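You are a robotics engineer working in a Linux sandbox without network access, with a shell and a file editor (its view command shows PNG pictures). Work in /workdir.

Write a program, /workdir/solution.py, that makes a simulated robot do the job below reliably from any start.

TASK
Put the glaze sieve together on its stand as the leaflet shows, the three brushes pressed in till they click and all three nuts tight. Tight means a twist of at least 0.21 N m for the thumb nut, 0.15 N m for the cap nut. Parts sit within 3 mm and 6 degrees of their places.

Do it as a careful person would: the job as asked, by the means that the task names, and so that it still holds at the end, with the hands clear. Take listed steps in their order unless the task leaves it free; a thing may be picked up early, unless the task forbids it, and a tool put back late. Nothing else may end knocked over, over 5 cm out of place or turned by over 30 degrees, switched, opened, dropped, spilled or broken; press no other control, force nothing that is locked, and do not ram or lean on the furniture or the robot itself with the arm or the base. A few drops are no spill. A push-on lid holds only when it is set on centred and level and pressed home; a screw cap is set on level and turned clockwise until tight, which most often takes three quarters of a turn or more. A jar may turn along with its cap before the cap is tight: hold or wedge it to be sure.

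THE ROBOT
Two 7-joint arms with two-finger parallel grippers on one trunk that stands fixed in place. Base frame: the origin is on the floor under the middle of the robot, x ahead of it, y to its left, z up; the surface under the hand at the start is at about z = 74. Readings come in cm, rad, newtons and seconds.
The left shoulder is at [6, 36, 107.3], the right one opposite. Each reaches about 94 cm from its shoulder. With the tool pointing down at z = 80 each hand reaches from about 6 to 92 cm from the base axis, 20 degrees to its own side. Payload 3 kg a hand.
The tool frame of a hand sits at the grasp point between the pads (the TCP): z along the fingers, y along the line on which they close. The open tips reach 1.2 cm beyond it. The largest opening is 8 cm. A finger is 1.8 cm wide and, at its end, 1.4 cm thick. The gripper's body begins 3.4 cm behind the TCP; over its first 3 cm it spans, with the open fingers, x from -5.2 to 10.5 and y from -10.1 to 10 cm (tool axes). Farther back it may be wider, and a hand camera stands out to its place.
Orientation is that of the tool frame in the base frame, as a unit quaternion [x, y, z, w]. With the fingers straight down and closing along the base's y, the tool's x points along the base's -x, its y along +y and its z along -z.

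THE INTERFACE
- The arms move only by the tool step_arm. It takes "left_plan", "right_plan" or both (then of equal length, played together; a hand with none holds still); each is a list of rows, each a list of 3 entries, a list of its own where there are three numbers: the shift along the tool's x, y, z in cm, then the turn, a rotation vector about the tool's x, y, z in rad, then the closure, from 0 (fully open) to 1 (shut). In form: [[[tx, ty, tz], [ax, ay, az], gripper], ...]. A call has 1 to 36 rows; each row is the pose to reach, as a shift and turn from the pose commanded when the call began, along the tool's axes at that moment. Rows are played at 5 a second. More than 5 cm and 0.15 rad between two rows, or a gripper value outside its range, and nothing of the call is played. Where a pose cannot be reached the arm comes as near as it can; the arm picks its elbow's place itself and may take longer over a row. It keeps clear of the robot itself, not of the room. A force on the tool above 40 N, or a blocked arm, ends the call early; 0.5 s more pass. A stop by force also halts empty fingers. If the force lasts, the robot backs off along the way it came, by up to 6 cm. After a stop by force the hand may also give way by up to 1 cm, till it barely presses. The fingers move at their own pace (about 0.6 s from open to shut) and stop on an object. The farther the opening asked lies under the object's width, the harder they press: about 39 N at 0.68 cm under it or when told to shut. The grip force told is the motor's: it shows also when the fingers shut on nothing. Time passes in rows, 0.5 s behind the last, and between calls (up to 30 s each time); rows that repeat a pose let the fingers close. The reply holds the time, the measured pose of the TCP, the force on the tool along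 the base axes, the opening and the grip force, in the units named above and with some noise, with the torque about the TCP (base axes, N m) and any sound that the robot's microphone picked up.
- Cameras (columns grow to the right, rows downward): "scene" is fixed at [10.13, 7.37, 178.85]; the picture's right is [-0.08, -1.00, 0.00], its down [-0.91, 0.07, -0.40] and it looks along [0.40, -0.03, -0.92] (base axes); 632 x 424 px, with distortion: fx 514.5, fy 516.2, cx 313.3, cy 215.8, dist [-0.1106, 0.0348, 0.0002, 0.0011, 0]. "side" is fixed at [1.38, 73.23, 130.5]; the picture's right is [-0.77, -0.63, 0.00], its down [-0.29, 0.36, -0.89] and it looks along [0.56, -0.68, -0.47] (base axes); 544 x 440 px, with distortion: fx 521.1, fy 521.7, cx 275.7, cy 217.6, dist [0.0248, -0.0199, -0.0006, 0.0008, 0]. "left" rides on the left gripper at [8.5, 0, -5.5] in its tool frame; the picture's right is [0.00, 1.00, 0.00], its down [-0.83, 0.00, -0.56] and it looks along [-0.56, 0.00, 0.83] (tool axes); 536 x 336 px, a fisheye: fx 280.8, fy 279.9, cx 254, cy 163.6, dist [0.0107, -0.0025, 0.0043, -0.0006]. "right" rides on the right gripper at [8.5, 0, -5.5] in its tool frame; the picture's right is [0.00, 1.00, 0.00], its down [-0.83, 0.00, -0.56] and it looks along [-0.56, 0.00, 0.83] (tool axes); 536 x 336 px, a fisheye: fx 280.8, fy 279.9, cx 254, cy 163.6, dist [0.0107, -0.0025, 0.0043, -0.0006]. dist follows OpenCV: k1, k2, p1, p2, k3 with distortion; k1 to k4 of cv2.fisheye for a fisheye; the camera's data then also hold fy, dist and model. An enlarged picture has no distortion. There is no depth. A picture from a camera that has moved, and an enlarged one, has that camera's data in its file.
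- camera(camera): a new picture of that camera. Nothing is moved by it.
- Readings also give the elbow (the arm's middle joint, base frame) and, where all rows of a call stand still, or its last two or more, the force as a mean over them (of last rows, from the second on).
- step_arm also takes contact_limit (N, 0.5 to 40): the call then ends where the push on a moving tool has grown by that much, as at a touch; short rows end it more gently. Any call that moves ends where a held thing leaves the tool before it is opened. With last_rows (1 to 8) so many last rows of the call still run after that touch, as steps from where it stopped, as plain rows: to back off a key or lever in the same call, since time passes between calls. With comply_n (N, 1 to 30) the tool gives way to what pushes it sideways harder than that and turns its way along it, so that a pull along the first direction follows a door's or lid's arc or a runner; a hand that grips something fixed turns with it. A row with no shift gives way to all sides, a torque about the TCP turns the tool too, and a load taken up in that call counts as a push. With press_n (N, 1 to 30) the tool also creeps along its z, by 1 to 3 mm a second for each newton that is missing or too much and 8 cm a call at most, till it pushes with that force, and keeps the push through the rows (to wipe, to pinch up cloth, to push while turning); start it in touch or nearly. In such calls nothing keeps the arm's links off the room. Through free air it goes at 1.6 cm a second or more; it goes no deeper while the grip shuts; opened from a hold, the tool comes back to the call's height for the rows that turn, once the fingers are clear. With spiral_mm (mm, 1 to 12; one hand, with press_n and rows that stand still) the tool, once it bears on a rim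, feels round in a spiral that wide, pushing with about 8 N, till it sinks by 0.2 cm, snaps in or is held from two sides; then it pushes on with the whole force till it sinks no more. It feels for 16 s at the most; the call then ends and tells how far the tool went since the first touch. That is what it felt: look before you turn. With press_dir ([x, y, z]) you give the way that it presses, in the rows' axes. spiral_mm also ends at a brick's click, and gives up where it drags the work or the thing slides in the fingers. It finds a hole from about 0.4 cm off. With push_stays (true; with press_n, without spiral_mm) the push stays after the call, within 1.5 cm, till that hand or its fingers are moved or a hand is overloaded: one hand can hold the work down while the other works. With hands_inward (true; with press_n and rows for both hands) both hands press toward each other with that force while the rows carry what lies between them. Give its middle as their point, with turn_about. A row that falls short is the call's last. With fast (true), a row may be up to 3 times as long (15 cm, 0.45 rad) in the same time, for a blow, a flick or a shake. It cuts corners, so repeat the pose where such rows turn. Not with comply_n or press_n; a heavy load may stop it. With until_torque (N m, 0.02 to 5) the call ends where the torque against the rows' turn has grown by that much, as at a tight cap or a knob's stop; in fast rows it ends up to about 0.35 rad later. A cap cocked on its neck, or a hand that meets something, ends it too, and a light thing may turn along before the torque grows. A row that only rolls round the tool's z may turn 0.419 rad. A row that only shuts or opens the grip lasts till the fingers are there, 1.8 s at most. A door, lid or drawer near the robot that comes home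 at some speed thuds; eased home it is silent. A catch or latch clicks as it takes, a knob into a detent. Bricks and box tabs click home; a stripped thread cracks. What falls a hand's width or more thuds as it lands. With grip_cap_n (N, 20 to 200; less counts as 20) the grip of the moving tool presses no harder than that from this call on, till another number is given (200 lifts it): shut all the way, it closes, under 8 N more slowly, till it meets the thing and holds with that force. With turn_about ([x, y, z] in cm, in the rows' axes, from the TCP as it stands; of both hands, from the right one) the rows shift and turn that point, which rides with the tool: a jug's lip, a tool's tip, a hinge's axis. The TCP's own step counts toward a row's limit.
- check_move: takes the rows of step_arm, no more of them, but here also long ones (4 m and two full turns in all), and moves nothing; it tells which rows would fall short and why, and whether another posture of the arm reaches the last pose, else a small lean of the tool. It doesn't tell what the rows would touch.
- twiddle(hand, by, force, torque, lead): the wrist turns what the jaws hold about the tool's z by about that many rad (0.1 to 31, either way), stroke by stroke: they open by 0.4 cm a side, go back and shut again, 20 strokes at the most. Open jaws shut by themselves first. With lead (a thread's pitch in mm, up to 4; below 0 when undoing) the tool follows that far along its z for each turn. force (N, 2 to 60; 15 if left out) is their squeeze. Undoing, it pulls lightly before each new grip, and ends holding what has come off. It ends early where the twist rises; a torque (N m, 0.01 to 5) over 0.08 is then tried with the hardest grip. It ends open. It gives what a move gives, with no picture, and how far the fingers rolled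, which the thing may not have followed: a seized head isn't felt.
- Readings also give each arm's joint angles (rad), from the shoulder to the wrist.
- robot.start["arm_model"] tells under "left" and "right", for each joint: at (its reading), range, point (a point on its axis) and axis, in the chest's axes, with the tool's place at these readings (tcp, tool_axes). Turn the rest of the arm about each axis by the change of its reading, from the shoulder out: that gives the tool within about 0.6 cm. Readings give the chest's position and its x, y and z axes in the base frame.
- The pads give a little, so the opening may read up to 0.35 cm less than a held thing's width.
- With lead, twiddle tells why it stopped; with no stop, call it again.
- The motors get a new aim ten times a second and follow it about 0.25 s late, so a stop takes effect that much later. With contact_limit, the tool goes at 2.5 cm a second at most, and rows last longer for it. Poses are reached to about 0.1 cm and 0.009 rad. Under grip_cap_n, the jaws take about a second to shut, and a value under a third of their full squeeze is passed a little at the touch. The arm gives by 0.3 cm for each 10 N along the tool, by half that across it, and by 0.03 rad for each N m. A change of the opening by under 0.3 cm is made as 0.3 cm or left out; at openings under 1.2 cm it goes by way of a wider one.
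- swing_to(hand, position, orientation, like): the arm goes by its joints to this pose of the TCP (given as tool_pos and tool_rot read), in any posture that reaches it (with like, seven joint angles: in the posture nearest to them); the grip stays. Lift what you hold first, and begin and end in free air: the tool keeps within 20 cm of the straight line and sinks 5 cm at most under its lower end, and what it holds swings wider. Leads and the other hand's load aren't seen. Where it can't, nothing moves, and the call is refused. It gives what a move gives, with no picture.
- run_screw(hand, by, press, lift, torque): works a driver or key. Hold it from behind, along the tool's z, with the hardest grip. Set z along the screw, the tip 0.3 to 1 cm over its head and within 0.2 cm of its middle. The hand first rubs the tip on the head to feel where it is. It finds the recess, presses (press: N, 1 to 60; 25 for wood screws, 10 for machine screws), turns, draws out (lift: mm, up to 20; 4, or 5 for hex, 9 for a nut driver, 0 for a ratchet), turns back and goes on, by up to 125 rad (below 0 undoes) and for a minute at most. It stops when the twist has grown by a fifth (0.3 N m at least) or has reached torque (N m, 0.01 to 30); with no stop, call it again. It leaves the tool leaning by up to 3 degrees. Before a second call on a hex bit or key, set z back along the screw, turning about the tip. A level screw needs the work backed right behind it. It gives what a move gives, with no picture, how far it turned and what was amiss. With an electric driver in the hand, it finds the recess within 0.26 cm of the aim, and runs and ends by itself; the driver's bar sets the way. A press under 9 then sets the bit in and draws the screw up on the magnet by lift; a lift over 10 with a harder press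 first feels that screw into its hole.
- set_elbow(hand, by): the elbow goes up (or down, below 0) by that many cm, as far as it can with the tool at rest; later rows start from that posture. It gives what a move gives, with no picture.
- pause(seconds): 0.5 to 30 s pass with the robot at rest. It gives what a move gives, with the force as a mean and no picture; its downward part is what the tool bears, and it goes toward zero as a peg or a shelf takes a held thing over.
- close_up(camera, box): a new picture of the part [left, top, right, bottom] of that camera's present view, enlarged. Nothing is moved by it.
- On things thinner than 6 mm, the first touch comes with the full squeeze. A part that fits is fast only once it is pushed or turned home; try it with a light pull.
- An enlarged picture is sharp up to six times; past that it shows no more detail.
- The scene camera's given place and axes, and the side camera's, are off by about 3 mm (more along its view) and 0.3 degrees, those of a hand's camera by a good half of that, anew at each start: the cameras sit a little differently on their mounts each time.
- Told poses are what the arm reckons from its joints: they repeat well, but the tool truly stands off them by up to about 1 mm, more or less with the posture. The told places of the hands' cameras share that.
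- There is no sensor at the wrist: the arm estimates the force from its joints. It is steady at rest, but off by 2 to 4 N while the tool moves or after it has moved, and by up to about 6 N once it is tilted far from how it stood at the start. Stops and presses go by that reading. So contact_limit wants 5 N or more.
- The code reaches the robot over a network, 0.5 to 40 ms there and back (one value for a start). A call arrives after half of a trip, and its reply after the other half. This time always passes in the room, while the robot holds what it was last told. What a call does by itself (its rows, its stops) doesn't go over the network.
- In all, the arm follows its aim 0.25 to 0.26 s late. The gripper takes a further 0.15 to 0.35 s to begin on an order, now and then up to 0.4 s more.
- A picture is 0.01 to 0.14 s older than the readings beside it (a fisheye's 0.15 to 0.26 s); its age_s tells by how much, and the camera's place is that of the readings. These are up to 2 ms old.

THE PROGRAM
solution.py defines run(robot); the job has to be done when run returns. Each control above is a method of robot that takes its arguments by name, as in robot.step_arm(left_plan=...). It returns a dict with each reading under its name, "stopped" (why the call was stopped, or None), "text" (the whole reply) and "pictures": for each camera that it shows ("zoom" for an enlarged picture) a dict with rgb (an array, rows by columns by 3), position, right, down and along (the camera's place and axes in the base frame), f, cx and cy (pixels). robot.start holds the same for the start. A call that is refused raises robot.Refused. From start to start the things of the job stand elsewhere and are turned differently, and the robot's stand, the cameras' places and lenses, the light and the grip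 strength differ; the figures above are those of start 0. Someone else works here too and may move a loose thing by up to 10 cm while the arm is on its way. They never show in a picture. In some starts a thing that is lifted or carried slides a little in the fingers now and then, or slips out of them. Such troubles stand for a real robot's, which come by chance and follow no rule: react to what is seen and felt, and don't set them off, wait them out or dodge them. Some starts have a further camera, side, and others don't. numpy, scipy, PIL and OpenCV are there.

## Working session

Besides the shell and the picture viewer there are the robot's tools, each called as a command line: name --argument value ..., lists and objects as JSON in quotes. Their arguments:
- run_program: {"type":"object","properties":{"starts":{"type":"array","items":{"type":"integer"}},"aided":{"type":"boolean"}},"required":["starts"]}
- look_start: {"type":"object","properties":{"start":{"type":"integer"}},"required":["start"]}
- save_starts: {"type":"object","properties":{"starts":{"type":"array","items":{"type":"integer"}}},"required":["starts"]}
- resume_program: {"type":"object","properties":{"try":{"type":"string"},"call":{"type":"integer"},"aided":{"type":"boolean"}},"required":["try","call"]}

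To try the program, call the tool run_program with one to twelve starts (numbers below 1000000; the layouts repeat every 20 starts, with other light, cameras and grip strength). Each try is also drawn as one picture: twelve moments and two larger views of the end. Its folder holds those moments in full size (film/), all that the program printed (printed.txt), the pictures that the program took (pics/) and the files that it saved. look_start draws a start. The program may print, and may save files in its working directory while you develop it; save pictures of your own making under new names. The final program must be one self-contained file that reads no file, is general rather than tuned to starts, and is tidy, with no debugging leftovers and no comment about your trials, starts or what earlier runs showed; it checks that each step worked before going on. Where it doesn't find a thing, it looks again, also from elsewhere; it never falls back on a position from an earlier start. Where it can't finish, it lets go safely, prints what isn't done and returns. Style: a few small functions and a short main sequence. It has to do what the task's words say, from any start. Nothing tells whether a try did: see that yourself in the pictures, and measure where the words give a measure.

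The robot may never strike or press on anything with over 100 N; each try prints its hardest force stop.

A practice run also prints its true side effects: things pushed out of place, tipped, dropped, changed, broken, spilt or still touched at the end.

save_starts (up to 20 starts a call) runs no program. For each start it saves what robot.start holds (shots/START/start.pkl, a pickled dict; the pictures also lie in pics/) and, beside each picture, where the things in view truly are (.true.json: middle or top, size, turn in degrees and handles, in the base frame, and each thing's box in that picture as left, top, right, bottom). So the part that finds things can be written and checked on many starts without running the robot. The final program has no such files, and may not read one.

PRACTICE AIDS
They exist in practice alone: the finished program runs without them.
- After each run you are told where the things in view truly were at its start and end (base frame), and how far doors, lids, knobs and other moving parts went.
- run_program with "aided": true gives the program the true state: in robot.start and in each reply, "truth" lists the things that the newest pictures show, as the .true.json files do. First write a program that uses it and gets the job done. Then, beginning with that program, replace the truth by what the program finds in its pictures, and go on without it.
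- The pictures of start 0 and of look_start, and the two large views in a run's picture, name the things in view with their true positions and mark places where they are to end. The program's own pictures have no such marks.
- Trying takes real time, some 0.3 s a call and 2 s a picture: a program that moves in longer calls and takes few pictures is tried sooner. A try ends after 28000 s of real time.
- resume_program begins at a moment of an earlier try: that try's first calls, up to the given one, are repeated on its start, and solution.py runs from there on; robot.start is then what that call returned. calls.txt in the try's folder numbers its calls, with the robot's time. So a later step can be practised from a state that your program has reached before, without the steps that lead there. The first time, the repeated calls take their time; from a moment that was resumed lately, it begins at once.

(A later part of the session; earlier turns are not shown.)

```bash
cd /workdir && wc -l src/*.py && cat build.sh && cat src/a_geo.py src/c_arm.py
```

```text
  376 src/a_geo.py
  234 src/b_vision.py
  215 src/c_arm.py
  740 src/d_job.py
 1565 total
#!/bin/sh
# ./build.sh dev -> with logging hooks (log.txt, pNNN.jpg, fits.pkl in the run folder); ./build.sh -> final
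cd /workdir; cat src/a_geo.py src/b_vision.py src/c_arm.py src/d_job.py > solution.py
[ "$1" = dev ] && cat hooks.py $2 >> solution.py
python3 -m py_compile solution.py
"""Assembles the glaze sieve on its stand, in the order of the leaflet.

Lengths are in cm and angles in degrees; a pose is a 4x4 matrix. Every thing is described by one
solid model, which serves to find it in pictures, to tell what hides what, and to keep the hands clear.
"""
from collections import Counter
from contextlib import suppress
from dataclasses import dataclass, replace
from functools import lru_cache, partial
from itertools import combinations, islice, permutations, product
from operator import attrgetter, itemgetter

import cv2
import numpy as np
from numpy.linalg import inv, norm
from scipy.spatial import ConvexHull
from scipy.spatial.transform import Rotation

TABLE = 74.0
first, by_cost = itemgetter(0), attrgetter("cost")


class Trouble(Exception):
    """A step did not work."""


# ---------------------------------------------------------------- poses

def pose(at=(0, 0, 0), yaw=0.0, tilt=0.0, spin=0.0):
    """A frame at a point, turned about z, then about its own y, then about its own z."""
    frame = np.eye(4)
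    frame[:3, :3] = Rotation.from_euler("ZYZ", [yaw, tilt, spin], degrees=True).as_matrix()
    frame[:3, 3] = at
    return frame


def moved(frame, points):
    return np.asarray(points, float) @ frame[:3, :3].T + frame[:3, 3]


def raised(frame, height):
    return pose((0, 0, height)) @ frame


def on_table(point):
    return np.array([point[0], point[1], TABLE])


def gap(a, b):
    return norm(a[:3, 3] - b[:3, 3])


def unit(v):
    return v / (norm(v, axis=-1, keepdims=True) + 1e-12)


def heading(yaw):
    return np.array([np.cos(np.radians(yaw)), np.sin(np.radians(yaw)), 0.0])


def bearing(v):
    return np.degrees(np.arctan2(v[1], v[0]))


def yaw_of(frame):
    return bearing(frame[:3, 1]) - 90


def tilt_of(frame):
    return np.degrees(np.arccos(np.clip(frame[2, 2], -1, 1)))


def wrap(angle, period=360):
    return (angle + period / 2) % period - period / 2


# ---------------------------------------------------------------- solids

class Round:
    """An upright cylinder or cone (r may be a pair: below, above). A cut is open above, and below at the foot."""

    def __init__(self, z0, z1, r, colour=None, at=(0, 0), cut=False):
        self.z, self.r = np.array([z0, z1], float), np.broadcast_to(r, 2).astype(float)
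        self.at, self.colour, self.cut = np.array([*at, 0.0]), colour, cut
        self.bottom, self.top = (z0 or -3, z1 + 3) if cut else (z0, z1)

    def distance(self, p):
        radius = np.interp(p[..., 2], self.z, self.r)
        side = np.hypot(p[..., 0] - self.at[0], p[..., 1] - self.at[1]) - radius
        ends = np.maximum(self.bottom - p[..., 2], p[..., 2] - self.top)
        return np.where((side > 0) & (ends > 0), np.hypot(side, ends), np.maximum(side, ends))

    def ring(self, z, r, step):
        a = np.linspace(0, 2 * np.pi, int(2 * np.pi * r / step) + 4, endpoint=False)
        out = np.c_[np.cos(a), np.sin(a), 0 * a]
        return self.at + r * out + (0, 0, z), np.cross((0, 0, 1), out)

    def edges(self, step, eye):
        """Points and directions of the two rims and of the two outlines seen from the eye."""
        lines = [self.ring(z, r, step) for z, r in zip(self.z, self.r)]
        away = eye - self.at - (0, 0, self.z[0])
        reach = self.r[0] + np.diff(self.r)[0] / np.diff(self.z)[0] * away[2]
        if abs(reach) < norm(away[:2]) and not self.cut:
            half = np.degrees(np.arccos(reach / norm(away[:2])))
            for out in (heading(bearing(away) - half), heading(bearing(away) + half)):
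                lines.append(line(*(self.at + r * out + (0, 0, z) for z, r in zip(self.z, self.r)), step))
        return lines

    def surface(self, step):
        outline = [(0, self.z[0]), *zip(self.r, self.z), (0, self.z[1])]
        rings = [p for a, b in zip(outline, outline[1:])
                 for p in np.linspace(a, b, int(norm(np.subtract(a, b)) / step) + 2)]
        return np.vstack([self.ring(z, r, step)[0] for r, z in rings])


class Hull:
    """The convex solid round some corners. A cut goes right through along z."""

    def __init__(self, corners, colour=None, cut=False):
        self.hull, self.colour, self.cut = ConvexHull(corners), colour, cut
        planes = np.unique(self.hull.equations.round(6), axis=0)
        self.planes = planes[planes[:, 2] == 0] if cut else planes

    def distance(self, p):
        return (p @ self.planes[:, :3].T + self.planes[:, 3]).max(axis=-1)

    def edges(self, step, eye):
        hull = self.hull
        return [line(*hull.points[np.delete(face, k)], step)
                for i, face in enumerate(hull.simplices) for k, j in enumerate(hull.neighbors[i])
                if i < j and hull.equations[i, :3] @ hull.equations[j, :3] < 0.6]

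    def surface(self, step):
        points = []
        for corners in self.hull.points[self.hull.simplices]:
            n = int(norm(corners - np.roll(corners, 1, axis=0), axis=1).max() / step) + 1
            points.append(np.array([(i, j, n - i - j) for i in range(n + 1) for j in range(n + 1 - i)]) @ corners / n)
        return np.vstack(points)


def line(a, b, step):
    n = int(norm(b - a) / step) + 1
    return a + np.outer((np.arange(n) + 0.5) / n, b - a), np.tile(unit(b - a), (n, 1))


def box(x, y, z, colour=None, cut=False):
    return Hull(list(product(x, y, z)), colour, cut)


def both(a):
    return -a, a


class Shape:
    """Solids that are added or cut away in their order."""

    def __init__(self, *solids):
        self.solids = solids
        self.colour = next((solid.colour for solid in solids if solid.colour), None)
        self.low, self.high = self.surface().min(axis=0), self.surface().max(axis=0)
        self.middle = (self.low + self.high) / 2
        self.radius = norm(self.surface() - self.middle, axis=1).max()

    def __contains__(self, piece):
        return set(piece.solids) <= set(self.solids)

    def distance(self, p):
        d = np.full(p.shape[:-1], 99.0)
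        for solid in self.solids:
            d = np.maximum(d, -solid.distance(p)) if solid.cut else np.minimum(d, solid.distance(p))
        return d

    def edges(self, step, eye):
        lines = [edge for solid in self.solids for edge in solid.edges(step, eye)]
        points, directions = (np.vstack(column) for column in zip(*lines))
        keep = thinned(points, step / 4)
        keep = keep[abs(self.distance(points[keep])) < 0.02]
        return points[keep], directions[keep]

    @lru_cache(maxsize=None)
    def surface(self, step=0.5, colour=None):
        points = np.vstack([s.surface(step) for s in self.solids if colour in (None, s.colour)])
        points = points[abs(self.distance(points)) < 0.02]
        return points[thinned(points, step / 2)]


def thinned(points, step):
    return np.unique(np.round(points / step), axis=0, return_index=True)[1]


# ---------------------------------------------------------------- the things

POST = 9.7
RING_OUT = 3.3
KNOB = 5.2
RINGS = [RING_OUT * heading(a)[:2] for a in (0, 120, 240)]

STAND = Shape(
    Round(5.6, 7, 7.6, "green"), box(both(2), both(11.1), (5.6, 7), "green"),
    Round(6.4, 7, 6.2, cut=True), Round(0, 6.4, 5.3, cut=True), Round(0, 4.6, (3.2, 6.25)),
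    *(solid for side in both(1) for solid in (
        box(both(5.5), (8.6 * side, 12 * side), (0, 0.6), "green"),
        box(both(2), (8.9 * side, 11.1 * side), (0.6, 5.6), "green"),
        Round(7, 13, 0.8, at=(0, POST * side)), Round(13, 15.45, 0.4, at=(0, POST * side)),
        Round(15.45, 15.6, (0.4, 0.3), at=(0, POST * side)))))
SCREEN = Shape(
    Round(0, 1.3, 6.1), Round(1.3, 1.4, (6.1, 6.0)), Round(0.4, 1.4, 5.3, "yellow", cut=True),
    Round(0.4, 1.8, 1.1), Round(1.8, 3.4, 0.6), Round(3.4, 3.6, (0.6, 0.45)))
SQUARE = Shape(
    box(both(0.49), both(0.49), (7.5, 8.35)),
    Hull([(x, y, z) for half, z in ((0.49, 8.35), (0.34, 8.6)) for x, y in product(both(half), repeat=2)]),
    Round(8.6, 9.58, 0.29), Round(9.58, 9.7, (0.29, 0.2)))
ROTOR = Shape(
    *(Round(0, 0.7, 1.68, "orange", at) for at in RINGS), *(Round(0, 0.7, 1.17, at=at, cut=True) for at in RINGS),
    Round(0, 2.45, 1.2, "orange"), Round(2.45, 2.75, (1.2, 0.85), "orange"), Round(2.75, 7.5, 0.7), *SQUARE.solids)
BRUSH = Shape(
    Round(0, 1.05, (1.0, 1.05)), Round(1.05, 1.95, 1.1), Round(1.95, 3.2, 1.4, "blue"),
    Round(3.2, 3.35, (1.4, 1.25), "blue"))
HOPPER = Shape(
    Round(0, 1.4, 6.6, "white"), Round(1.4, 6, (6.6, 7.8), "white"),
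    Round(0, 1.4, 6.2, "white", cut=True), Round(1.4, 6, (6.2, 7.4), "white", cut=True))
BRIDGE = Shape(
    box(both(11.2), both(1.7), (0, 1.2), "white"), Round(0, 1.2, 1.13, cut=True),
    *(Round(0, 1.2, 0.5, at=(x, 0), cut=True) for x in both(POST)))
BUSH = Shape(
    Round(0, 0.17, (0.92, 1.07), "yellow"), Round(0.17, 1.2, 1.07, "yellow"), Round(1.2, 2.2, 1.5, "yellow"),
    Round(0, 2.2, 0.76, cut=True))
NUT = Shape(Round(0, 0.42, 0.8, "black"), Round(0.42, 1.5, 1.48, "black"), Round(0, 1.5, 0.4, cut=True))
CRANK = Shape(
    Hull([(x, side * y, z) for x, y in ((-1.15, 0.8), (-0.7, 1.15), (5.7, 0.9), (6.25, 0.5))
          for side in both(1) for z in (0, 1.2)], "red"),
    box(both(0.54), both(0.54), (0, 1.2), cut=True), Round(1.2, 4.1, 0.85, at=(KNOB, 0)),
    Round(4.1, 4.6, (0.85, 0.6), at=(KNOB, 0)))
CAP = Shape(Round(0, 0.42, 0.8, "yellow"), Round(0, 0.42, 0.32, cut=True), Round(0.42, 1.7, 1.27, "yellow"))

# What rises over the stand once a part is on.
OUTLINES = {"rotor": Shape(Round(8, 18, 0.8)), "hopper": Shape(Round(7, 13, 7.8)),
            "bridge": Shape(box(both(1.7), both(11.2), (13, 15.8))), "crank": Shape(Round(15.7, 20.3, 6.2))}


def panel(across, up):
    """The wedge under a rectangle of the leaflet's sloping face."""
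    face = moved(pose(tilt=-55), list(product(up, across, [0])))
    return Hull(np.r_[face, face * (1, 1, 0)])


LEAFLET = Shape(panel(both(21), (0, 29.7)), panel(both(10.25), (0.7, 26.3)), panel((0, 20.5), (0.7, 26.3)),
                panel(both(20.5), (9.2, 17.8)))


def pads(width):
    return Shape(*(box(both(0.9), (side * width / 2, side * (width / 2 + 0.94)), (-0.47, 1.01)) for side in both(1)))


@lru_cache(maxsize=None)
def gripper(width):
    """A hand with this opening, in its tool frame."""
    def finger(side):
        def section(z, half, inner, outer):
            return [(x, side * (width / 2 + y), z) for x in both(half) for y in (inner, outer)]
        return (Hull(section(1.15, 0.9, 0, 1.45) + section(-0.8, 0.9, 0, 1.45)),
                Hull(section(-0.8, 0.9, 0.7, 1.45) + section(-2.5, 1.05, 1.7, 2.6)),
                Hull(section(-2.5, 1.05, 1.0, 2.6) + section(-3.4, 1.05, 1.0, 2.6)))

    def profile(outline, half):
        return Hull([(x, y, z) for x, z in outline for y in both(half)])

    return Shape(
        *finger(-1), *finger(1),
        profile([(side * x, z) for x, z in ((2.05, -3.4), (2.6, -8), (3.15, -9.3), (3.15, -11.3)) for side in both(1)], 10.2),
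        Round(-26, -11.2, 4.6), box(both(3.3), (0, 9.2), (-15, -11.3)), box((-5.2, -2.8), both(1.25), (-8.2, -4.6)),
        profile([(9.3, -4.8), (10.9, -7), (8.9, -8.4), (7.2, -6.3)], 1.3),
        profile([(2.6, -8.9), (2.9, -9.9), (8.2, -7.9), (7.8, -6.8)], 0.5))


HAND_CAMERA = (8.5, 0, -5.5)
WRIST = Shape(Round(-5.8, 9, 5.4), Round(9, 13.3, (5.4, 4.4)), box((0, 20), both(5.4), (-5.8, 12)))


def distance_to(things, points, most=2.0):
    """How far each point lies from the nearest of the things, given as (shape, pose)."""
    flat = points.reshape(-1, 3)
    nearest = np.full(len(flat), most)
    for shape, frame in things:
        local = moved(inv(frame), flat)
        near = (abs(local - shape.middle) < shape.high - shape.middle + most).all(axis=1)
        if near.any():
            nearest[near] = np.minimum(nearest[near], shape.distance(local[near]))
    return nearest.reshape(points.shape[:-1])


@dataclass(eq=False)
class Grip:
    """A pose of the hand in a part's frame. Only a fitting grip serves to set the part in."""
    hand: np.ndarray
    width: float
    cost: float
    fitting: bool

    @property
    def opening(self):
        return max(self.width + 1.2, 2.2)


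LEANS = (-35, -27, -20, -10, 0, 10, 20, 27, 35, 45, 55)


def grips(width, tips, leans=LEANS, x=0.0, yaws=(0,), cost=0.0, fitting=True):
    """Grips that lean about the line of closing, with the finger tips this high over the part's foot."""
    return [Grip(pose((x, 0, tips + heading(abs(lean)) @ (1.15, 0.9, 0)), yaw, 180 + lean),
                 width, cost + abs(lean) / 15, fitting) for lean in leans for yaw in yaws]


def sideways(plain):
    """The same grips with the hand tipped toward one finger, for tight places."""
    return [Grip(grip.hand @ pose(yaw=90, tilt=roll, spin=-90), grip.width, grip.cost + 4, False)
            for grip in plain for roll in both(8)]


def by_waist(width, height, x=0.0, yaws=(0,)):
    """Grips for a toppled part that close across its axis."""
    return [Grip(pose((x, 0, height), yaw, tilt) @ pose((0, 0, -0.3)), width, 2, False)
            for yaw in yaws for tilt in range(-125, 126, 10)]


def by_ends(length, x=0.0, yaws=(0,)):
    """Grips for a toppled part that close along its axis."""
    return [Grip(pose((x, 0, length / 2), yaw, 90, spin) @ pose((0, 0, -0.3)), length, 5, False)
            for yaw in yaws for spin in both(90)]


def small_grips(width, tips, waist, length):
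    plain = grips(width, tips) + by_ends(length)
    return plain + sideways(plain) + by_waist(width, waist)


@dataclass(eq=False)
class Kind:
    name: str
    shape: Shape
    period: int     # it looks the same when turned by so much; 0 if it is round
    seat: float     # the height of its foot over the table once it is set in
    rise: float     # how far above that it begins to go in
    grips: list
    toppled: tuple  # the other ways in which it can lie, as (tilt, spin)
    slack: float = 0.22  # how much higher it may stand when it is let go

    def alike(self, frame):
        return [frame @ pose(yaw=spin) for spin in range(0, 360, self.period or 10)]

    def lying(self, yaw, tilt=0, spin=0):
        """Its pose when it rests on z = 0 with its middle over the origin."""
        turn = pose(yaw=yaw, tilt=tilt, spin=spin)
        x, y, _ = moved(turn, self.shape.middle)
        return pose((-x, -y, -moved(turn, self.shape.surface())[:, 2].min())) @ turn

    def turns(self, tilt=0, spin=0):
        period = 360 if tilt % 180 else self.period
        return [self.lying(yaw, tilt, spin) for yaw in np.arange(0, period or 1, 35 / self.shape.radius)]


ROUND = range(0, 360, 10)
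ON_SIDE_OR_HEAD = ((90, 0), (180, 0))
KINDS = {kind.name: kind for kind in (
    Kind("screen", SCREEN, 0, 6.4, 0.6, grips(1.15, 2.05, (-20, -10, 0, 10, 20, 30)), ()),
    Kind("rotor", ROTOR, 120, 8.2, 1.8,
         grips(1.35, 5.7, LEANS[:-2], yaws=ROUND[:12]) + by_waist(1.35, 5.4, yaws=[60]), ((108.6, 60),)),
    Kind("brush", BRUSH, 0, 6.95, 1.95, small_grips(2.7, 2.2, 2.6, 3.3), ((78, 0), *ON_SIDE_OR_HEAD), slack=0.55),
    Kind("hopper", HOPPER, 0, 7.0, 0.8, grips(0.4, 4.5, (-45, 45, 55), 7.5, both(90)), ()),
    Kind("bridge", BRIDGE, 180, 13.0, 2.6, grips(3.4, 0.2, [35], 1) + grips(3.4, 0.2, [-24], -1.6, cost=2), ()),
    Kind("bush", BUSH, 0, 13.0, 4.9, small_grips(2.95, 1.35, 1.7, 2.2), ((68, 0), *ON_SIDE_OR_HEAD), slack=0.95),
    Kind("thumb nut", NUT, 0, 15.0, 0.6, small_grips(2.9, 0.3, 0.9, 1.45), ON_SIDE_OR_HEAD),
    Kind("crank", CRANK, 360, 15.7, 2.2,
         grips(2.15, 0.2, (-20, -10, 0, 10), 0.6) + grips(1.7, 2.5, x=KNOB, yaws=ROUND, fitting=False)
         + by_waist(1.7, 3.2, KNOB, both(90)) + by_ends(1.2, 1.8, ROUND), ((90, 90), (90, -90))),
    Kind("cap nut", CAP, 0, 17.4, 0.5, small_grips(2.5, 0.4, 1.0, 1.8), ON_SIDE_OR_HEAD))}


# ---------------------------------------------------------------- the arms

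class Skyline:
    """The height of the things over each spot: a hand that stays above it can come and go straight up."""
    CELL, SIZE = 0.2, 1200
    MARGINS = {1.6: 0, 0.8: 1, 0.4: 3}

    def __init__(self, things):
        top = np.full((self.SIZE, self.SIZE), TABLE, np.float32)
        for shape, frame in things:
            points = moved(frame, shape.surface())
            np.maximum.at(top, self.index(points), points[:, 2])
        self.tops = {margin: cv2.dilate(top, cv2.getStructuringElement(
            cv2.MORPH_ELLIPSE, (2 * round(margin / self.CELL) + 1,) * 2)) for margin in self.MARGINS}

    def index(self, points):
        return tuple(np.clip(np.rint(points[:, :2] / self.CELL + self.SIZE / 2), 0, self.SIZE - 1).astype(int).T)

    def room(self, points, margin=1.6):
        """How far the points could sink, with a margin to all sides."""
        return (points[:, 2] - self.tops[margin][self.index(points)]).min()

    def tightness(self, points):
        return next((cost for margin, cost in self.MARGINS.items() if self.room(points, margin) > 0.08), np.inf)


class Arm:
    def __init__(self, robot, side, readings, sounds):
        self.robot, self.side, self.readings, self.sounds = robot, side, readings, sounds
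        self.sign = 1 if side == "left" else -1
        self.shoulder = np.array([6, 36 * self.sign, 107.3])
        self.home = pose((35, 55 * self.sign, 110), 0, 180)
        self.lens, self.lens_frame = robot.camera(camera=side)["pictures"][side], self.frame
        self.correction, self.tint = pose(), colour_cast(self.lens)
        self.closure = float(np.clip(1 - self.width / 8, 0, 1))
        self.load, self.held, self.least_width = None, None, 0

    @property
    def frame(self):
        frame = pose(self.readings[self.side + "_tool_pos"])
        frame[:3, :3] = Rotation.from_quat(self.readings[self.side + "_tool_rot"]).as_matrix()
        return frame

    @property
    def width(self):
        return self.readings[self.side + "_width"]

    @property
    def body(self):
        return gripper(round(self.width, 1)), self.frame

    def call(self, control, **arguments):
        try:
            reply = getattr(self.robot, control)(**arguments)
        except self.robot.Refused as refusal:
            raise Trouble(f"the {self.side} arm refused a move ({refusal})") from refusal
        self.readings.update(reply)
        self.sounds += [line for line in reply["text"].splitlines() if line.startswith("heard")]
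        return reply

    def twist(self, place, yaw):
        """How far the wrist is turned from the middle of its range."""
        return wrap(yaw - bearing(place - self.shoulder) + 45 * self.sign)

    def upright(self, place, twist=0):
        """The pose with the fingers straight down and the wrist turned so far from the middle of its range."""
        return pose(place, twist - self.twist(place, 0), 180)

    def coordinates(self, frame):
        """A hand pose as x, y, z, yaw, roll and lean, with the yaw inside the wrist's range."""
        place = frame[:3, 3]
        yaw, roll, tilt = Rotation.from_matrix(frame[:3, :3]).as_euler("ZXY", degrees=True)
        return np.r_[place, self.twist(place, yaw) - self.twist(place, 0), roll, wrap(tilt - 180)]

    def strain(self, frame):
        """How awkward a hand pose is for this arm."""
        twist = abs(self.twist(frame[:3, 3], yaw_of(frame)))
        wrist, forearm, _ = self.wrist_joint(frame)
        stretch = norm(wrist - self.shoulder)
        if twist > 152 or stretch > 70:
            return np.inf
        straightness = np.interp(forearm @ frame[:3, 2], (0.9, 1), (0, 3 * (stretch > 50)))
        crossing = max(0, -self.sign * bearing(wrist - self.shoulder) - 45)
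        return (twist / 130) ** 2 + max(0, stretch - 53, 34 - stretch) ** 2 / 65 + straightness + (crossing / 8) ** 2

    def wrist_joint(self, frame):
        """For a hand pose: where the wrist is, and the directions of the forearm and of the wrist's axle."""
        way = moved(frame, (0, 0, -20.7)) - self.shoulder
        forearm = pose(yaw=bearing(way), tilt=108 - norm(way[:2]))[:3, 0]
        axle = unit(np.cross(forearm, frame[:3, 2]))
        return self.shoulder + way + 8.8 * np.cross(axle, frame[:3, 2]), forearm, axle

    def wrist(self, frame):
        """Points on the wrist and the forearm for a hand pose; they stand out toward the other arm."""
        middle, forearm, axle = self.wrist_joint(frame)
        return middle - WRIST.surface(1.5) @ [forearm, np.cross(axle, forearm), axle * self.sign]

    def line(self, start, goal, step=4.0, turn=7.0):
        a, b = self.coordinates(start), self.coordinates(goal)
        count = int(max(norm((b - a)[:3]) / step, abs(b - a)[3:].sum() / turn)) + 1
        way = np.linspace(a, b, count + 1)[1:]
        frames = np.array([pose(place) for place in way[:, :3]])
        frames[:, :3, :3] = Rotation.from_euler("ZXY", way[:, 3:] + (0, 0, 180), degrees=True).as_matrix()
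        return list(frames)

    def plan(self, frames):
        rows, last = [], np.zeros(3)
        for step in inv(self.frame) @ np.array(frames):
            turn = Rotation.from_matrix(step[:3, :3]).as_rotvec()
            last = turn + unit(turn) * 2 * np.pi * round((last - turn) @ unit(turn) / (2 * np.pi))
            rows.append([step[:3, 3].tolist(), last.tolist(), self.closure])
        return {self.side + "_plan": rows}

    def reaches(self, *goals):
        frames = [f for a, b in zip((self.frame, *goals), goals) for f in self.line(a, b, 20, 30)]
        with suppress(self.robot.Refused):
            return "fall short" not in self.robot.check_move(**self.plan(frames))["text"]

    def follow(self, frames, **options):
        """Goes through the poses. Tells whether the hand got to the last one without being stopped."""
        for start in range(0, len(frames), 36):
            stretch = frames[start:start + 36]
            reply = self.call("step_arm", **self.plan(stretch), **options)
            if self.load and ("left the tool" in reply["text"] or self.width < self.least_width):
                name, self.load = self.load.name, None
                raise Trouble(f"the {name} slipped out of the fingers")
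            if reply["stopped"] or "out of reach" in reply["text"] and gap(self.frame, stretch[-1]) > 1.5:
                return False
        return True

    def move(self, *goals, step=4.0, **options):
        frames = [f for a, b in zip((self.frame, *goals), goals) for f in self.line(a, b, step)]
        if not self.follow(frames, **options) or gap(self.frame, goals[-1]) > 1.5:
            raise Trouble(f"the {self.side} hand was held up on its way")

    def creep(self, goal):
        self.move(goal, step=0.5, contact_limit=12)

    def settle(self, goal):
        self.creep(goal)
        for _ in range(5):
            miss = (goal - self.frame)[:3, 3]
            if norm(miss * (1, 1, 0.4)) > 0.05:
                self.follow([pose(0.6 * miss) @ self.frame])

    def lower(self, depth, force):
        """Pushes down, with this force at the most, and lets the push off."""
        goal = raised(self.frame, -depth)
        if self.follow(self.line(self.frame, goal, 0.15), contact_limit=force):
            self.follow([raised(self.frame, self.frame[2, 3] - goal[2, 3])])

    def feel_in(self):
        """Pushes down while it feels round for the way in."""
        self.follow([self.frame] * 10, press_n=9, spiral_mm=3, press_dir=(-self.frame[2, :3]).tolist())

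    def travel(self, goal, sky):
        """Goes over the skyline to the goal, or to a pose straight above it."""
        points = self.body[0].surface()
        if self.load:
            points = np.r_[points, moved(self.held, self.load.shape.surface())]
        way = [self.frame, *self.line(self.frame, goal, 1.5 if self.load else 2.5)]
        heights = [f[2, 3] + (1.5 if self.load else 3) - sky.room(np.r_[moved(f, points), self.wrist(f)]) for f in way]
        heights[0], heights[-1] = max(heights[0], way[0][2, 3]), max(heights[-1], goal[2, 3])
        heights = [max(heights[max(i - 1, 0):i + 2]) for i in range(len(way))]
        heights = np.minimum(np.maximum.accumulate(heights), np.maximum.accumulate(heights[::-1])[::-1])
        way = [raised(f, height - f[2, 3]) for f, height in zip(way, heights)]
        for stretch, step in ((way[:1], 1.5), (way[1:], 3)):
            self.move(*stretch, step=step)
            self.raise_elbow()

    def raise_elbow(self):
        """Undoes the elbow's drift to the side, which brings the forearm down and the shoulder to its stop."""
        aside = heading(bearing(self.wrist_joint(self.frame)[0] - self.shoulder) + 90)
        if abs((self.readings[self.side + "_elbow"] - self.shoulder) @ aside) > 7:
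            self.call("set_elbow", hand=self.side, by=30)

    def swing_home(self):
        """Gets the arm out of a posture from which it can't go straight."""
        self.follow(self.line(self.frame, raised(self.frame, (self.home - self.frame)[2, 3]), 2))
        self.call("swing_to", hand=self.side, position=self.home[:3, 3].tolist(), orientation=[0, 1, 0, 0],
                  like=self.robot.start[self.side + "_joint angles"])

    def open(self, width):
        self.load, self.closure = None, 1 - width / 8
        self.follow([self.frame] * 3)

    def grasp(self, kind, part, width):
        self.closure = 1
        self.follow([self.frame] * 4)
        if abs(self.width - width) > 0.3 + 0.05 * width:
            raise Trouble(f"the fingers missed the {kind.name}")
        self.load, self.held, self.least_width = kind, inv(self.frame) @ part, self.width / 2

    def view(self, point=None, radius=0):
        """A picture from the hand's camera: all of it, or enlarged round a point."""
        self.call("pause", seconds=0.5)
        if point is None:
            data = self.robot.camera(camera=self.side)["pictures"][self.side]
        else:
            part = Picture(self.lens, self.frame @ inv(self.lens_frame)).box(point, radius)
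            data = self.robot.close_up(camera=self.side, box=part)["pictures"]["zoom"]
        return Picture(data, self.frame @ self.correction @ inv(self.frame), self.tint)

    def calibrate(self):
        """Learns how the camera sits on its mount from where it sees the finger pads."""
        for width in (4.5, 6, 3):
            self.open(width)
            picture = self.view(self.frame[:3, 3], width / 2 + 2.5)
            seen, share = fit(picture, pads(self.width), self.frame, (0.2,) * 3 + (0.15,) * 3, pivot=pose(picture.eye))
            if share > 0.55:
                self.correction = inv(seen) @ self.frame
                return
        raise Trouble(f"the {self.side} camera does not show the fingers")
```

```bash
cd /workdir && cat src/d_job.py | head -520
```

```text
# ---------------------------------------------------------------- the bench

PARTS = ["screen", "rotor", *["brush"] * 3, "hopper", "bridge", "bush", *["thumb nut"] * 2, "crank", "cap nut"]


@dataclass(eq=False)
class Part:
    kind: Kind
    frame: np.ndarray

    @property
    def middle(self):
        return moved(self.frame, self.kind.shape.middle)

    @property
    def top(self):
        return moved(self.frame, self.kind.shape.surface())[:, 2].max()


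class Bench:
    """The two arms and what is known of the things before them."""

    def __init__(self, robot):
        self.robot, self.sounds, readings = robot, [], dict(robot.start)
        self.arms = [Arm(robot, side, readings, self.sounds) for side in ("left", "right")]
        self.correction = pose()
        self.stand = self.leaflet = self.scene = None
        self.loose, self.mounted, self.spots, self.tried = [], [], [], []

    def things(self, *but):
        fixed = [(shape, frame) for shape, frame in ((STAND, self.stand), (LEAFLET, self.leaflet)) if frame is not None]
        return fixed + [(part.kind.shape, part.frame) for part in self.mounted + self.loose if part not in but]

    def sky(self, *but, more=()):
        margin = [] if self.leaflet is None else [(LEAFLET, self.leaflet @ pose((-0.6, 0, 0.3)))]
        return Skyline([*self.things(*but), *margin, *more])

    def part(self, name):
        return next(part for part in self.mounted if part.kind.name == name)

    def heard(self, *words):
        return any(word in sound for word in words for sound in self.sounds)

    def other(self, arm):
        return self.arms[1 - self.arms.index(arm)]

    def handiest(self, goal_of):
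        """The arm for which its goal is the easiest; one that is near it already comes first."""
        return min(self.arms, key=lambda arm: arm.strain(goal_of(arm)) + 2 * (gap(arm.frame, goal_of(arm)) > 15))

    def park(self, *arms):
        for arm in arms or self.arms:
            try:
                if gap(arm.frame, arm.home) > 3:
                    arm.travel(arm.home, self.sky())
            except Trouble:
                arm.swing_home()

    def bring(self, arm, goal):
        """Takes a hand to a pose, coming down on it with care."""
        self.park(self.other(arm))
        arm.travel(goal, self.sky())
        above = raised(goal, arm.frame[2, 3] - goal[2, 3])
        if gap(above, goal) > 0.5:
            arm.move(above)
        arm.creep(goal)

    def overview(self, point=None, radius=0):
        """A picture from the scene camera: all of it, or enlarged round a point."""
        if point is None:
            data = self.scene = self.robot.camera(camera="scene")["pictures"]["scene"]
        else:
            part = Picture(self.scene, self.correction).box(point, radius)
            data = self.robot.close_up(camera="scene", box=part)["pictures"]["zoom"]
        return Picture(data, self.correction, colour_cast(self.scene))

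    def viewpoints(self, centre):
        """Cameras to search with, one after the other: the scene camera, then the hands' from all round."""
        self.park()
        yield self.overview, centre, 55, []
        for x, y in ((12, 8), (12, -8), (-14, -8), (-14, 8), (-12, 34), (10, 32), (10, -32), (-12, -34)):
            arm, spot = self.arms[y < 0], centre + (x, y, 0)
            hand = pose((-6, 0, 24), 0, 150, 180) if x > 0 else pose((-4, 0, 24), 0, 180)
            with suppress(Trouble):
                self.park(self.other(arm))
                arm.open(8)
                arm.travel(pose(spot, bearing(spot - arm.shoulder)) @ hand, self.sky())
            yield arm.view, spot, 22, [arm.body]

    def find_fixture(self, name, shape, centre, reach):
        turns = [pose(yaw=yaw) for yaw in np.arange(-32, 32, 50 / shape.radius)]
        for view, _, _, hand in self.viewpoints(on_table((58, 0))):
            best = 0, None
            for match, frame in scan(view(), shape, turns, centre, reach)[:3]:
                with suppress(Trouble):
                    close = view(moved(frame, shape.middle), shape.radius + 1)
                    frame, share = fit(close, shape, frame, (0.4, 0.4, 0, 0, 0, 1.5), hand)
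                    best = max(best, (match + share, frame), key=first)
            if best[0] > 0.7:
                return best[1]
        raise Trouble(f"the {name} is nowhere to be seen")

    def measure_stand(self):
        """Takes the stand's place from a hand's camera, and with it the error of the scene camera."""
        arm = self.arms[int(self.stand[1, 3] < 0)]
        for yaw in (0, 40, -40):
            self.bring(arm, self.stand @ pose(yaw=yaw) @ pose((5, 0, 24), 0, 180))
            frame, share = fit(arm.view(moved(self.stand, (0, 0, 8)), 15), STAND, self.stand, (0.6, 0.6, 0, 0, 0, 1), [arm.body])
            if share > 0.5:
                self.correction = pose(frame[:3, 3] - self.stand[:3, 3])
                self.stand, self.leaflet = frame, self.correction @ self.leaflet
                return
        raise Trouble("the stand can't be made out from near by")

    def sightings(self, view, whole, kind, count, centre, reach, things):
        """Looks closely at the likeliest places of a kind of part."""
        tried = []
        for _, frame in islice(candidates(whole, kind.shape, kind.turns(), centre, reach, things), 40):
            spot = moved(frame, kind.shape.middle)
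            if len(tried) < count + 3 and all(norm(spot - other) > 2.5 for other in tried):
                tried.append(spot)
                with suppress(Trouble):
                    sure, frame = recognise(view(spot, kind.shape.radius + 5), kind, frame, 3, things, bool(self.spots))
                    if sure > SURE:
                        yield sure, Part(kind, frame)

    def survey(self, thorough=False):
        """Finds the parts that are not on the stand yet; when thorough, it compares what all the viewpoints show."""
        wanted = Counter(PARTS) - Counter(part.kind.name for part in self.mounted)
        missing, seen = wanted, []
        for view, centre, reach, hand in self.viewpoints(self.stand[:3, 3]):
            whole, things = view(), self.things(*self.loose) + hand
            for name in wanted if thorough else missing:
                seen += self.sightings(view, whole, KINDS[name], wanted[name], centre, reach, things)
            missing, self.loose = wanted.copy(), []
            for _, part in sorted(seen, key=first, reverse=True):
                if missing[part.kind.name] and distance_to(self.things(), part.middle) > 0.85:
                    self.loose.append(part)
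                    missing -= Counter([part.kind.name])
            if not missing and not thorough:
                return

    def free_spot(self, kind, arms):
        """An open place for a part, between those where the parts lay and near to these arms."""
        others = np.vstack([moved(frame, shape.surface())[:, :2] for shape, frame in self.things()])

        def merit(spot):
            room = norm(others - spot[:2], axis=1).min() - min(kind.shape.high[:2])
            stretch = max(norm((spot - arm.shoulder)[:2]) for arm in arms)
            return np.interp(room, (-10, 2, 11), (-60, 2, 11)) - max(stretch - 66, 0) / 2
        return max(self.spots, key=merit)


def get_ready(bench):
    bench.park()
    bench.stand = bench.find_fixture("stand", STAND, on_table((58, 0)), 28)
    bench.leaflet = bench.find_fixture("leaflet", LEAFLET, bench.stand[:3, 3] + (22, 0, 0), 18)
    for arm in bench.arms:
        arm.calibrate()
    bench.measure_stand()
    bench.survey()
    bench.spots = [on_table((a.middle + b.middle) / 2) for a, b in combinations(bench.loose, 2)]


# ---------------------------------------------------------------- picking up and setting down

@dataclass(eq=False)
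class Plan:
    cost: float
    part: Part
    arm: Arm
    grip: Grip
    pick: np.ndarray
    place: np.ndarray = None


def hand_options(bench, sky, frames, grip):
    """For a part in each of these poses: the arms that can hold it so, with the cost and the hand's pose."""
    body = gripper(grip.opening)
    for ideal in (frame @ grip.hand for frame in frames):
        if abs(ideal[2, 1]) > 0.15 or ideal[2, 2] > -0.5:
            continue
        hand = above_table(ideal, grip)
        if gap(hand, ideal) > 1.1 or sky.room(moved(hand, body.surface(3)), 0.4) < 0:
            continue
        if (tightness := sky.tightness(moved(hand, body.surface(0.7)))) == np.inf:
            continue
        for arm in bench.arms:
            if (strain := arm.strain(hand)) < np.inf and sky.room(wrist := arm.wrist(hand), 0.8) > 0.1:
                yield tightness + strain + np.interp(sky.room(wrist), (0, 1, 4), (5, 1, 0)), arm, hand


def above_table(hand, grip):
    lowest = moved(hand, gripper(grip.opening).surface(0.7))[:, 2].min()
    return raised(hand, max(0, TABLE + 0.18 - lowest))


def ways_to_take(bench, sky, part, fitting=False):
    """The ways to take hold of a part, the easiest first. One that has failed counts as harder."""
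    def on_part(hand):
        pad = moved(inv(part.frame) @ hand, (0, 0, 0.6))
        return (pad > part.kind.shape.low).all() and (pad < part.kind.shape.high).all()

    def repeats(hand):
        return sum(gap(hand, old) < 2 and norm((hand - old)[:3, :3]) < 0.8 for old in bench.tried)

    return sorted((Plan(cost + grip.cost + gap(arm.frame, hand) / 100 + repeats(hand), part, arm, grip, hand)
                   for grip in part.kind.grips if grip.fitting or not fitting
                   for cost, arm, hand in hand_options(bench, sky, part.kind.alike(part.frame), grip)
                   if on_part(hand)), key=by_cost)


def effort_to_take(bench, sky, part):
    return min(map(by_cost, ways_to_take(bench, sky, part)), default=np.inf)


def ways_to_carry(bench, sky, part, targets, fitting=False):
    """The ways to take a part to one of the target poses, the easiest first."""
    places = lru_cache(None)(lambda grip: sorted(hand_options(bench, sky, targets, grip), key=first))
    plans = (replace(plan, cost=plan.cost + cost, place=hand) for plan in ways_to_take(bench, sky, part, fitting)
             for cost, _, hand in [option for option in places(plan.grip) if option[1] is plan.arm][:2])
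    return sorted(islice(plans, 150), key=by_cost)


def in_reach(bench, plans):
    for plan in plans[:40]:
        bench.park(bench.other(plan.arm))
        if plan.arm.reaches(raised(plan.pick, 15), plan.pick, raised(plan.pick, 15), raised(plan.place, 10), plan.place):
            return plan


def plan_to_seat(bench, part, seat):
    return in_reach(bench, ways_to_carry(bench, bench.sky(part), part, part.kind.alike(seat), True))


def plan_to_open_spot(bench, part, seat=None):
    """A plan to stand a part in the open: as nearly upright as can be, and turned so that it can be taken on."""
    kind, sky = part.kind, bench.sky(part)
    rests = [[kind.lying(0)]]
    if tilt_of(part.frame) > 135:
        rests.append([kind.lying(0, 90, spin) for spin in (0, 180)])
    if tilt_of(part.frame) > 45:
        rests.append(kind.alike(pose(-on_table(part.middle)) @ part.frame))
    takers = (bench.arms, *{(plan.arm,) for plan in ways_to_take(bench, sky, part)})
    for (better, rest), arms in product(zip([[], *rests], rests), takers):
        spot = bench.free_spot(kind, arms)
        turns = [pose(spot, yaw) for yaw in range(0, 360, 20)]
        if better or seat is not None and kind.period:
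            onward = [turn @ frame for frame in better for turn in turns] or kind.alike(seat)
            turns = [turn for turn in turns if ways_to_carry(bench, sky, Part(kind, turn @ rest[0]), onward, not better)]
        if plan := in_reach(bench, ways_to_carry(bench, sky, part, [turn @ frame for frame in rest for turn in turns])):
            return plan


def plan_to_make_room(bench, part):
    """A plan to move a neighbour that, alone or with a second one, keeps the hands from a part."""
    effort = effort_to_take(bench, bench.sky(part), part)
    near = sorted((other for other in bench.loose if other is not part),
                  key=lambda other: norm(other.middle - part.middle) - other.kind.shape.radius)[:4]
    for group in (*permutations(near, 1), *permutations(near, 2)):
        if effort_to_take(bench, bench.sky(part, *group), part) < effort - 1:
            if plan := plan_to_open_spot(bench, group[0]):
                return plan


def look_at(bench, arm, part):
    """Finds a loose part again with the hand's camera. Gives how far it is from where it was thought."""
    kind, others, best = part.kind, [*bench.things(part), arm.body], (0, part.frame, 0)
    for reach in (2, 11):
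        if best[0] < SURE + 0.03:
            sure, frame = recognise(arm.view(part.middle, kind.shape.radius + reach), kind, part.frame, reach, others)
            frame = nearest_spin(kind, frame, part.frame)
            shift = norm(moved(frame - part.frame, kind.shape.surface()), axis=1).max()
            best = max(best, (sure + 0.05 * (shift < 0.4), frame, shift), key=first)
    sure, part.frame, shift = best
    if sure < SURE - 0.04:
        raise Trouble(f"the {kind.name} is not where it was")
    return shift


def nearest_spin(kind, frame, like):
    """The pose, among those that are the same for this kind of part, which is turned most like another."""
    turn = (inv(frame) @ like)[:2, :2]
    spin = bearing((turn[0, 0] + turn[1, 1], turn[1, 0] - turn[0, 1]))
    return frame @ pose(yaw=spin - wrap(spin, kind.period) if kind.period else spin)


def pick_up(bench, plan):
    """Takes hold of the part, unless it turns out to lie elsewhere."""
    arm, part, hold = plan.arm, plan.part, inv(plan.part.frame) @ plan.pick
    hover = max(part.top + 1.5 - moved(plan.pick, gripper(plan.grip.opening).surface())[:, 2].min(),
                TABLE + 9 - moved(plan.pick, HAND_CAMERA)[2])
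    bench.tried.append(plan.pick)
    arm.open(plan.grip.opening)
    bench.bring(arm, raised(plan.pick, hover))
    if look_at(bench, arm, part) > 0.6:
        bench.tried.pop()
        return False
    pick = above_table(part.frame @ hold, plan.grip)
    arm.creep(raised(pick, hover - 1))
    arm.settle(pick)
    arm.grasp(part.kind, part.frame, plan.grip.width)
    bench.loose.remove(part)
    return True


def let_go(arm, opening):
    """Opens the fingers and lifts the hand off. Gives the part as it was left."""
    part = Part(arm.load, arm.frame @ arm.held)
    arm.open(opening)
    arm.move(raised(arm.frame, max(part.top + 3 - arm.frame[2, 3], 2)), step=0.8)
    return part


def stand_down(bench, arm, place):
    """Leaves the held part on the table."""
    def height(hand):
        return min(moved(hand @ arm.held, arm.load.shape.surface())[:, 2].min(),
                   moved(hand, arm.body[0].surface())[:, 2].min() - 0.2) - TABLE
    bench.bring(arm, raised(place, max(1.2 - height(place), 1)))
    arm.lower(height(arm.frame) + 0.1, 7)
    bench.loose.append(let_go(arm, arm.width + 1.4))
    look_at(bench, arm, bench.loose[-1])


def plan_to_slide(bench, part, seat):
    """A plan to draw a flat part over the table, under the finger tips, to where a hand can take it."""
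    kind, sky, plans = part.kind, bench.sky(part), []
    sole = kind.shape.surface()[kind.shape.surface()[:, 2] < 0.1] + (0, 0, 0.2)
    for shift in sorted(product(range(-36, 37, 3), range(-6, 7, 2), [0]), key=norm)[1:]:
        way = [part.frame @ pose(at) for at in np.linspace(0, shift, int(norm(shift) / 2) + 2)]
        if len(plans) > 12 or gap(way[-1], bench.stand) > 42 or any(sky.room(moved(f, sole), 0.8) < 0 for f in way):
            continue
        onward = ways_to_carry(bench, sky, Part(kind, way[-1]), kind.alike(seat), True)
        for grip in grips(2, kind.shape.high[2], (-20, 0, 20), yaws=range(0, 360, 15)) if onward else ():
            options = [{arm: cost for cost, arm, _ in hand_options(bench, sky, [f], grip)} for f in way]
            plans += [Plan(max(costs[arm] for costs in options) + grip.cost + 2 * onward[0].cost + norm(shift) / 6,
                           part, arm, grip, way[0] @ grip.hand, way[-1] @ grip.hand)
                      for arm in bench.arms if all(arm in costs for costs in options)]
    return in_reach(bench, sorted(plans, key=by_cost))


def slide(bench, plan):
    arm, part = plan.arm, plan.part
    arm.open(plan.grip.opening)
    bench.bring(arm, raised(plan.pick, 2))
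    if look_at(bench, arm, part) < 1:
        arm.lower(2.2, 6)
        arm.follow(arm.line(arm.frame, raised(plan.place, (arm.frame - plan.place)[2, 3]), 0.7),
                   press_n=7, press_dir=(-arm.frame[2, :3]).tolist())
        part.frame = pose((arm.frame - plan.pick)[:3, 3] * (1, 1, 0)) @ part.frame
        arm.move(raised(arm.frame, 4), step=1)
        look_at(bench, arm, part)


def restand(bench, plan):
    if pick_up(bench, plan):
        stand_down(bench, plan.arm, plan.place)


def fetch(bench, name, seat):
    """Ends with such a part in a hand, in a grip that serves to set it in."""
    def any_plan(planner, *more):
        parts = sorted((part for part in bench.loose if part.kind.name == name), key=lambda part: gap(part.frame, seat))
        return next(filter(None, (planner(bench, part, *more) for part in parts)), None)

    if all(part.kind.name != name for part in bench.loose):
        raise Trouble(f"the {name} is nowhere to be seen")
    for _ in range(10):
        if plan := any_plan(plan_to_seat, seat):
            if pick_up(bench, plan):
                return plan
        elif plan := any_plan(plan_to_open_spot, seat):
            restand(bench, plan)
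        elif name == "bridge" and (plan := any_plan(plan_to_slide, seat)):
            slide(bench, plan)
        elif plan := any_plan(plan_to_make_room):
            restand(bench, plan)
        else:
            break
    raise Trouble(f"no hand can get at the {name}")


def bring_forward(bench):
    """Stands in the open those small parts that no hand could get at once the sieve has grown."""
    for part in [part for part in bench.loose if part.kind.shape.radius < 5]:
        earlier = PARTS[:PARTS.index(part.kind.name)]
        gone = [other for other in bench.loose if other.kind.name in earlier]
        sky = bench.sky(part, *gone, more=[(OUTLINES[name], bench.stand) for name in OUTLINES if name in earlier])
        for _ in range(4):
            if not gone or part not in bench.loose or effort_to_take(bench, sky, part) < 5.5:
                break
            if not (plan := plan_to_open_spot(bench, part) or plan_to_make_room(bench, part)):
                break
            restand(bench, plan)


# ---------------------------------------------------------------- setting parts in

@dataclass(eq=False)
class Seat:
    """Where a part goes: on which thing, and where on it as seen from above."""
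    shape: Shape
    base: np.ndarray
    offset: np.ndarray
    play: float

    def target(self, kind):
        frame = self.base @ self.offset
        return pose((frame[0, 3], frame[1, 3], TABLE + kind.seat), yaw_of(frame))


def find_seat(bench, arm, picture, seat, part):
    others = [thing for thing in bench.things() if seat.shape not in thing[0]] + [arm.body, part]
    with suppress(Trouble):
        base, share = fit(picture, seat.shape, seat.base, (0.1, 0.1, 0, 0, 0, seat.play), others)
        if share > 0.4:
            seat.base = base


def aim(bench, arm, seat):
    """Sees the held part and its seat in one picture. Gives the hand's pose with the part home."""
    kind, part = arm.load, arm.frame @ arm.held
    entry = raised(seat.target(kind), kind.rise)[:3, 3]
    picture = arm.view((entry + moved(part, kind.shape.middle)) / 2, kind.shape.radius + (6 if kind.shape is BRUSH else 2.5))
    upright = pose(arm.frame[:3, 3], yaw_of(arm.frame))
    seen, share = fit(picture, kind.shape, part, (0.12, 0.06, 0.25, 1, 3, 1.5), [*bench.things(), arm.body], upright)
    if share < 0.45:
        raise Trouble(f"the {kind.name} has shifted in the fingers")
    arm.held = inv(arm.frame) @ seen
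    find_seat(bench, arm, picture, seat, (kind.shape, seen))
    return nearest_spin(kind, seat.target(kind), seen) @ inv(arm.held)


def set_in(bench, plan, seat):
    arm, kind, goal = plan.arm, plan.arm.load, plan.place

    def short():
        return arm.frame[2, 3] - goal[2, 3] - kind.slack

    bench.bring(arm, raised(goal, kind.rise + 1.6))
    for again in (False, True, True):
        goal = aim(bench, arm, seat)
        arm.creep(raised(goal, kind.rise + 0.7))
        goal = aim(bench, arm, seat)
        arm.settle(raised(goal, kind.rise + 0.35))
        arm.lower(kind.rise + 0.6, 10)
        if short() > 0 and (again or short() < kind.rise / 5):
            arm.feel_in()
        if short() < 0:
            return
        arm.move(raised(goal, kind.rise + 1.6), step=0.5)
    raise Trouble(f"the {kind.name} does not go in")


def is_seated(bench, arm, part, seat):
    """Looks, from more than one side if need be, whether a part that was let go sits in its place."""
    kind, place = part.kind, arm.frame[:3, 3]
    for turn in (None, -60, 60):
        if turn:
            bench.bring(arm, arm.upright(place + (0, 0, 6), turn))
        picture = arm.view(part.middle, kind.shape.radius + (5 if kind.shape is BRUSH else 1.5))
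        if kind.shape is BRUSH:
            find_seat(bench, arm, picture, seat, (kind.shape, part.frame))
        target = nearest_spin(kind, seat.target(kind), part.frame)
        seen, share = best_fit(picture, kind.shape, (target, raised(target, (part.frame - target)[2, 3])),
                               (0.15, 0.15, 0.2, 2, 2, 2), [*bench.things(), arm.body])
        miss = (seen - target)[:3, 3]
        if share > 0.4 and norm(miss[:2]) < 0.4 and -0.4 < miss[2] < kind.slack and tilt_of(seen) < 9:
            part.frame = target
            return True
    return False


def leave_seated(bench, plan, seat):
    """Lets go of a part that was set in. One that does not stay home is taken again and eased down."""
    arm, kind, hand = plan.arm, plan.arm.load, plan.arm.frame
    for _ in range(3):
        part = let_go(arm, plan.grip.opening)
        if is_seated(bench, arm, part, seat):
            return part
        bench.bring(arm, raised(hand, 0.4))
        arm.grasp(kind, raised(part.frame, 0.4), plan.grip.width)
        arm.feel_in()
    raise Trouble(f"the {kind.name} does not sit in its place")


def mount(bench, name, on=STAND, at=(0, 0), yaw=0, finish=None):
    """Sets a part onto the stand or onto a part that is there; `finish` is done before the hand lets go."""
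    base = next((part for part in bench.mounted if on in part.kind.shape), None)
    seat = Seat(on, base.frame if base else bench.stand, pose((*at, 0), yaw), 4 if on in ROTOR else 0.3)
    bring_forward(bench)
    plan = fetch(bench, name, seat.target(KINDS[name]))
    bench.sounds.clear()
    set_in(bench, plan, seat)
    if finish:
        finish(bench, plan.arm, seat)
    bench.mounted.append(leave_seated(bench, plan, seat))
    bench.tried.clear()
    if base:
        base.frame = seat.base


def put_away(bench, arm):
    """Stands the held part in the open; where the straight way fails, it goes round by the arm's home."""
    place = pose(bench.free_spot(arm.load, [arm]) - (arm.frame @ arm.held)[:3, 3]) @ arm.frame
    for _ in range(3):
        with suppress(Trouble):
            stand_down(bench, arm, place)
        if not arm.load:
            return
        bench.park(arm)
    raise Trouble(f"the {arm.load.name} can't be put down")


def free_hands(bench):
    """Lets go of everything and takes both hands away."""
    for arm in bench.arms:
```

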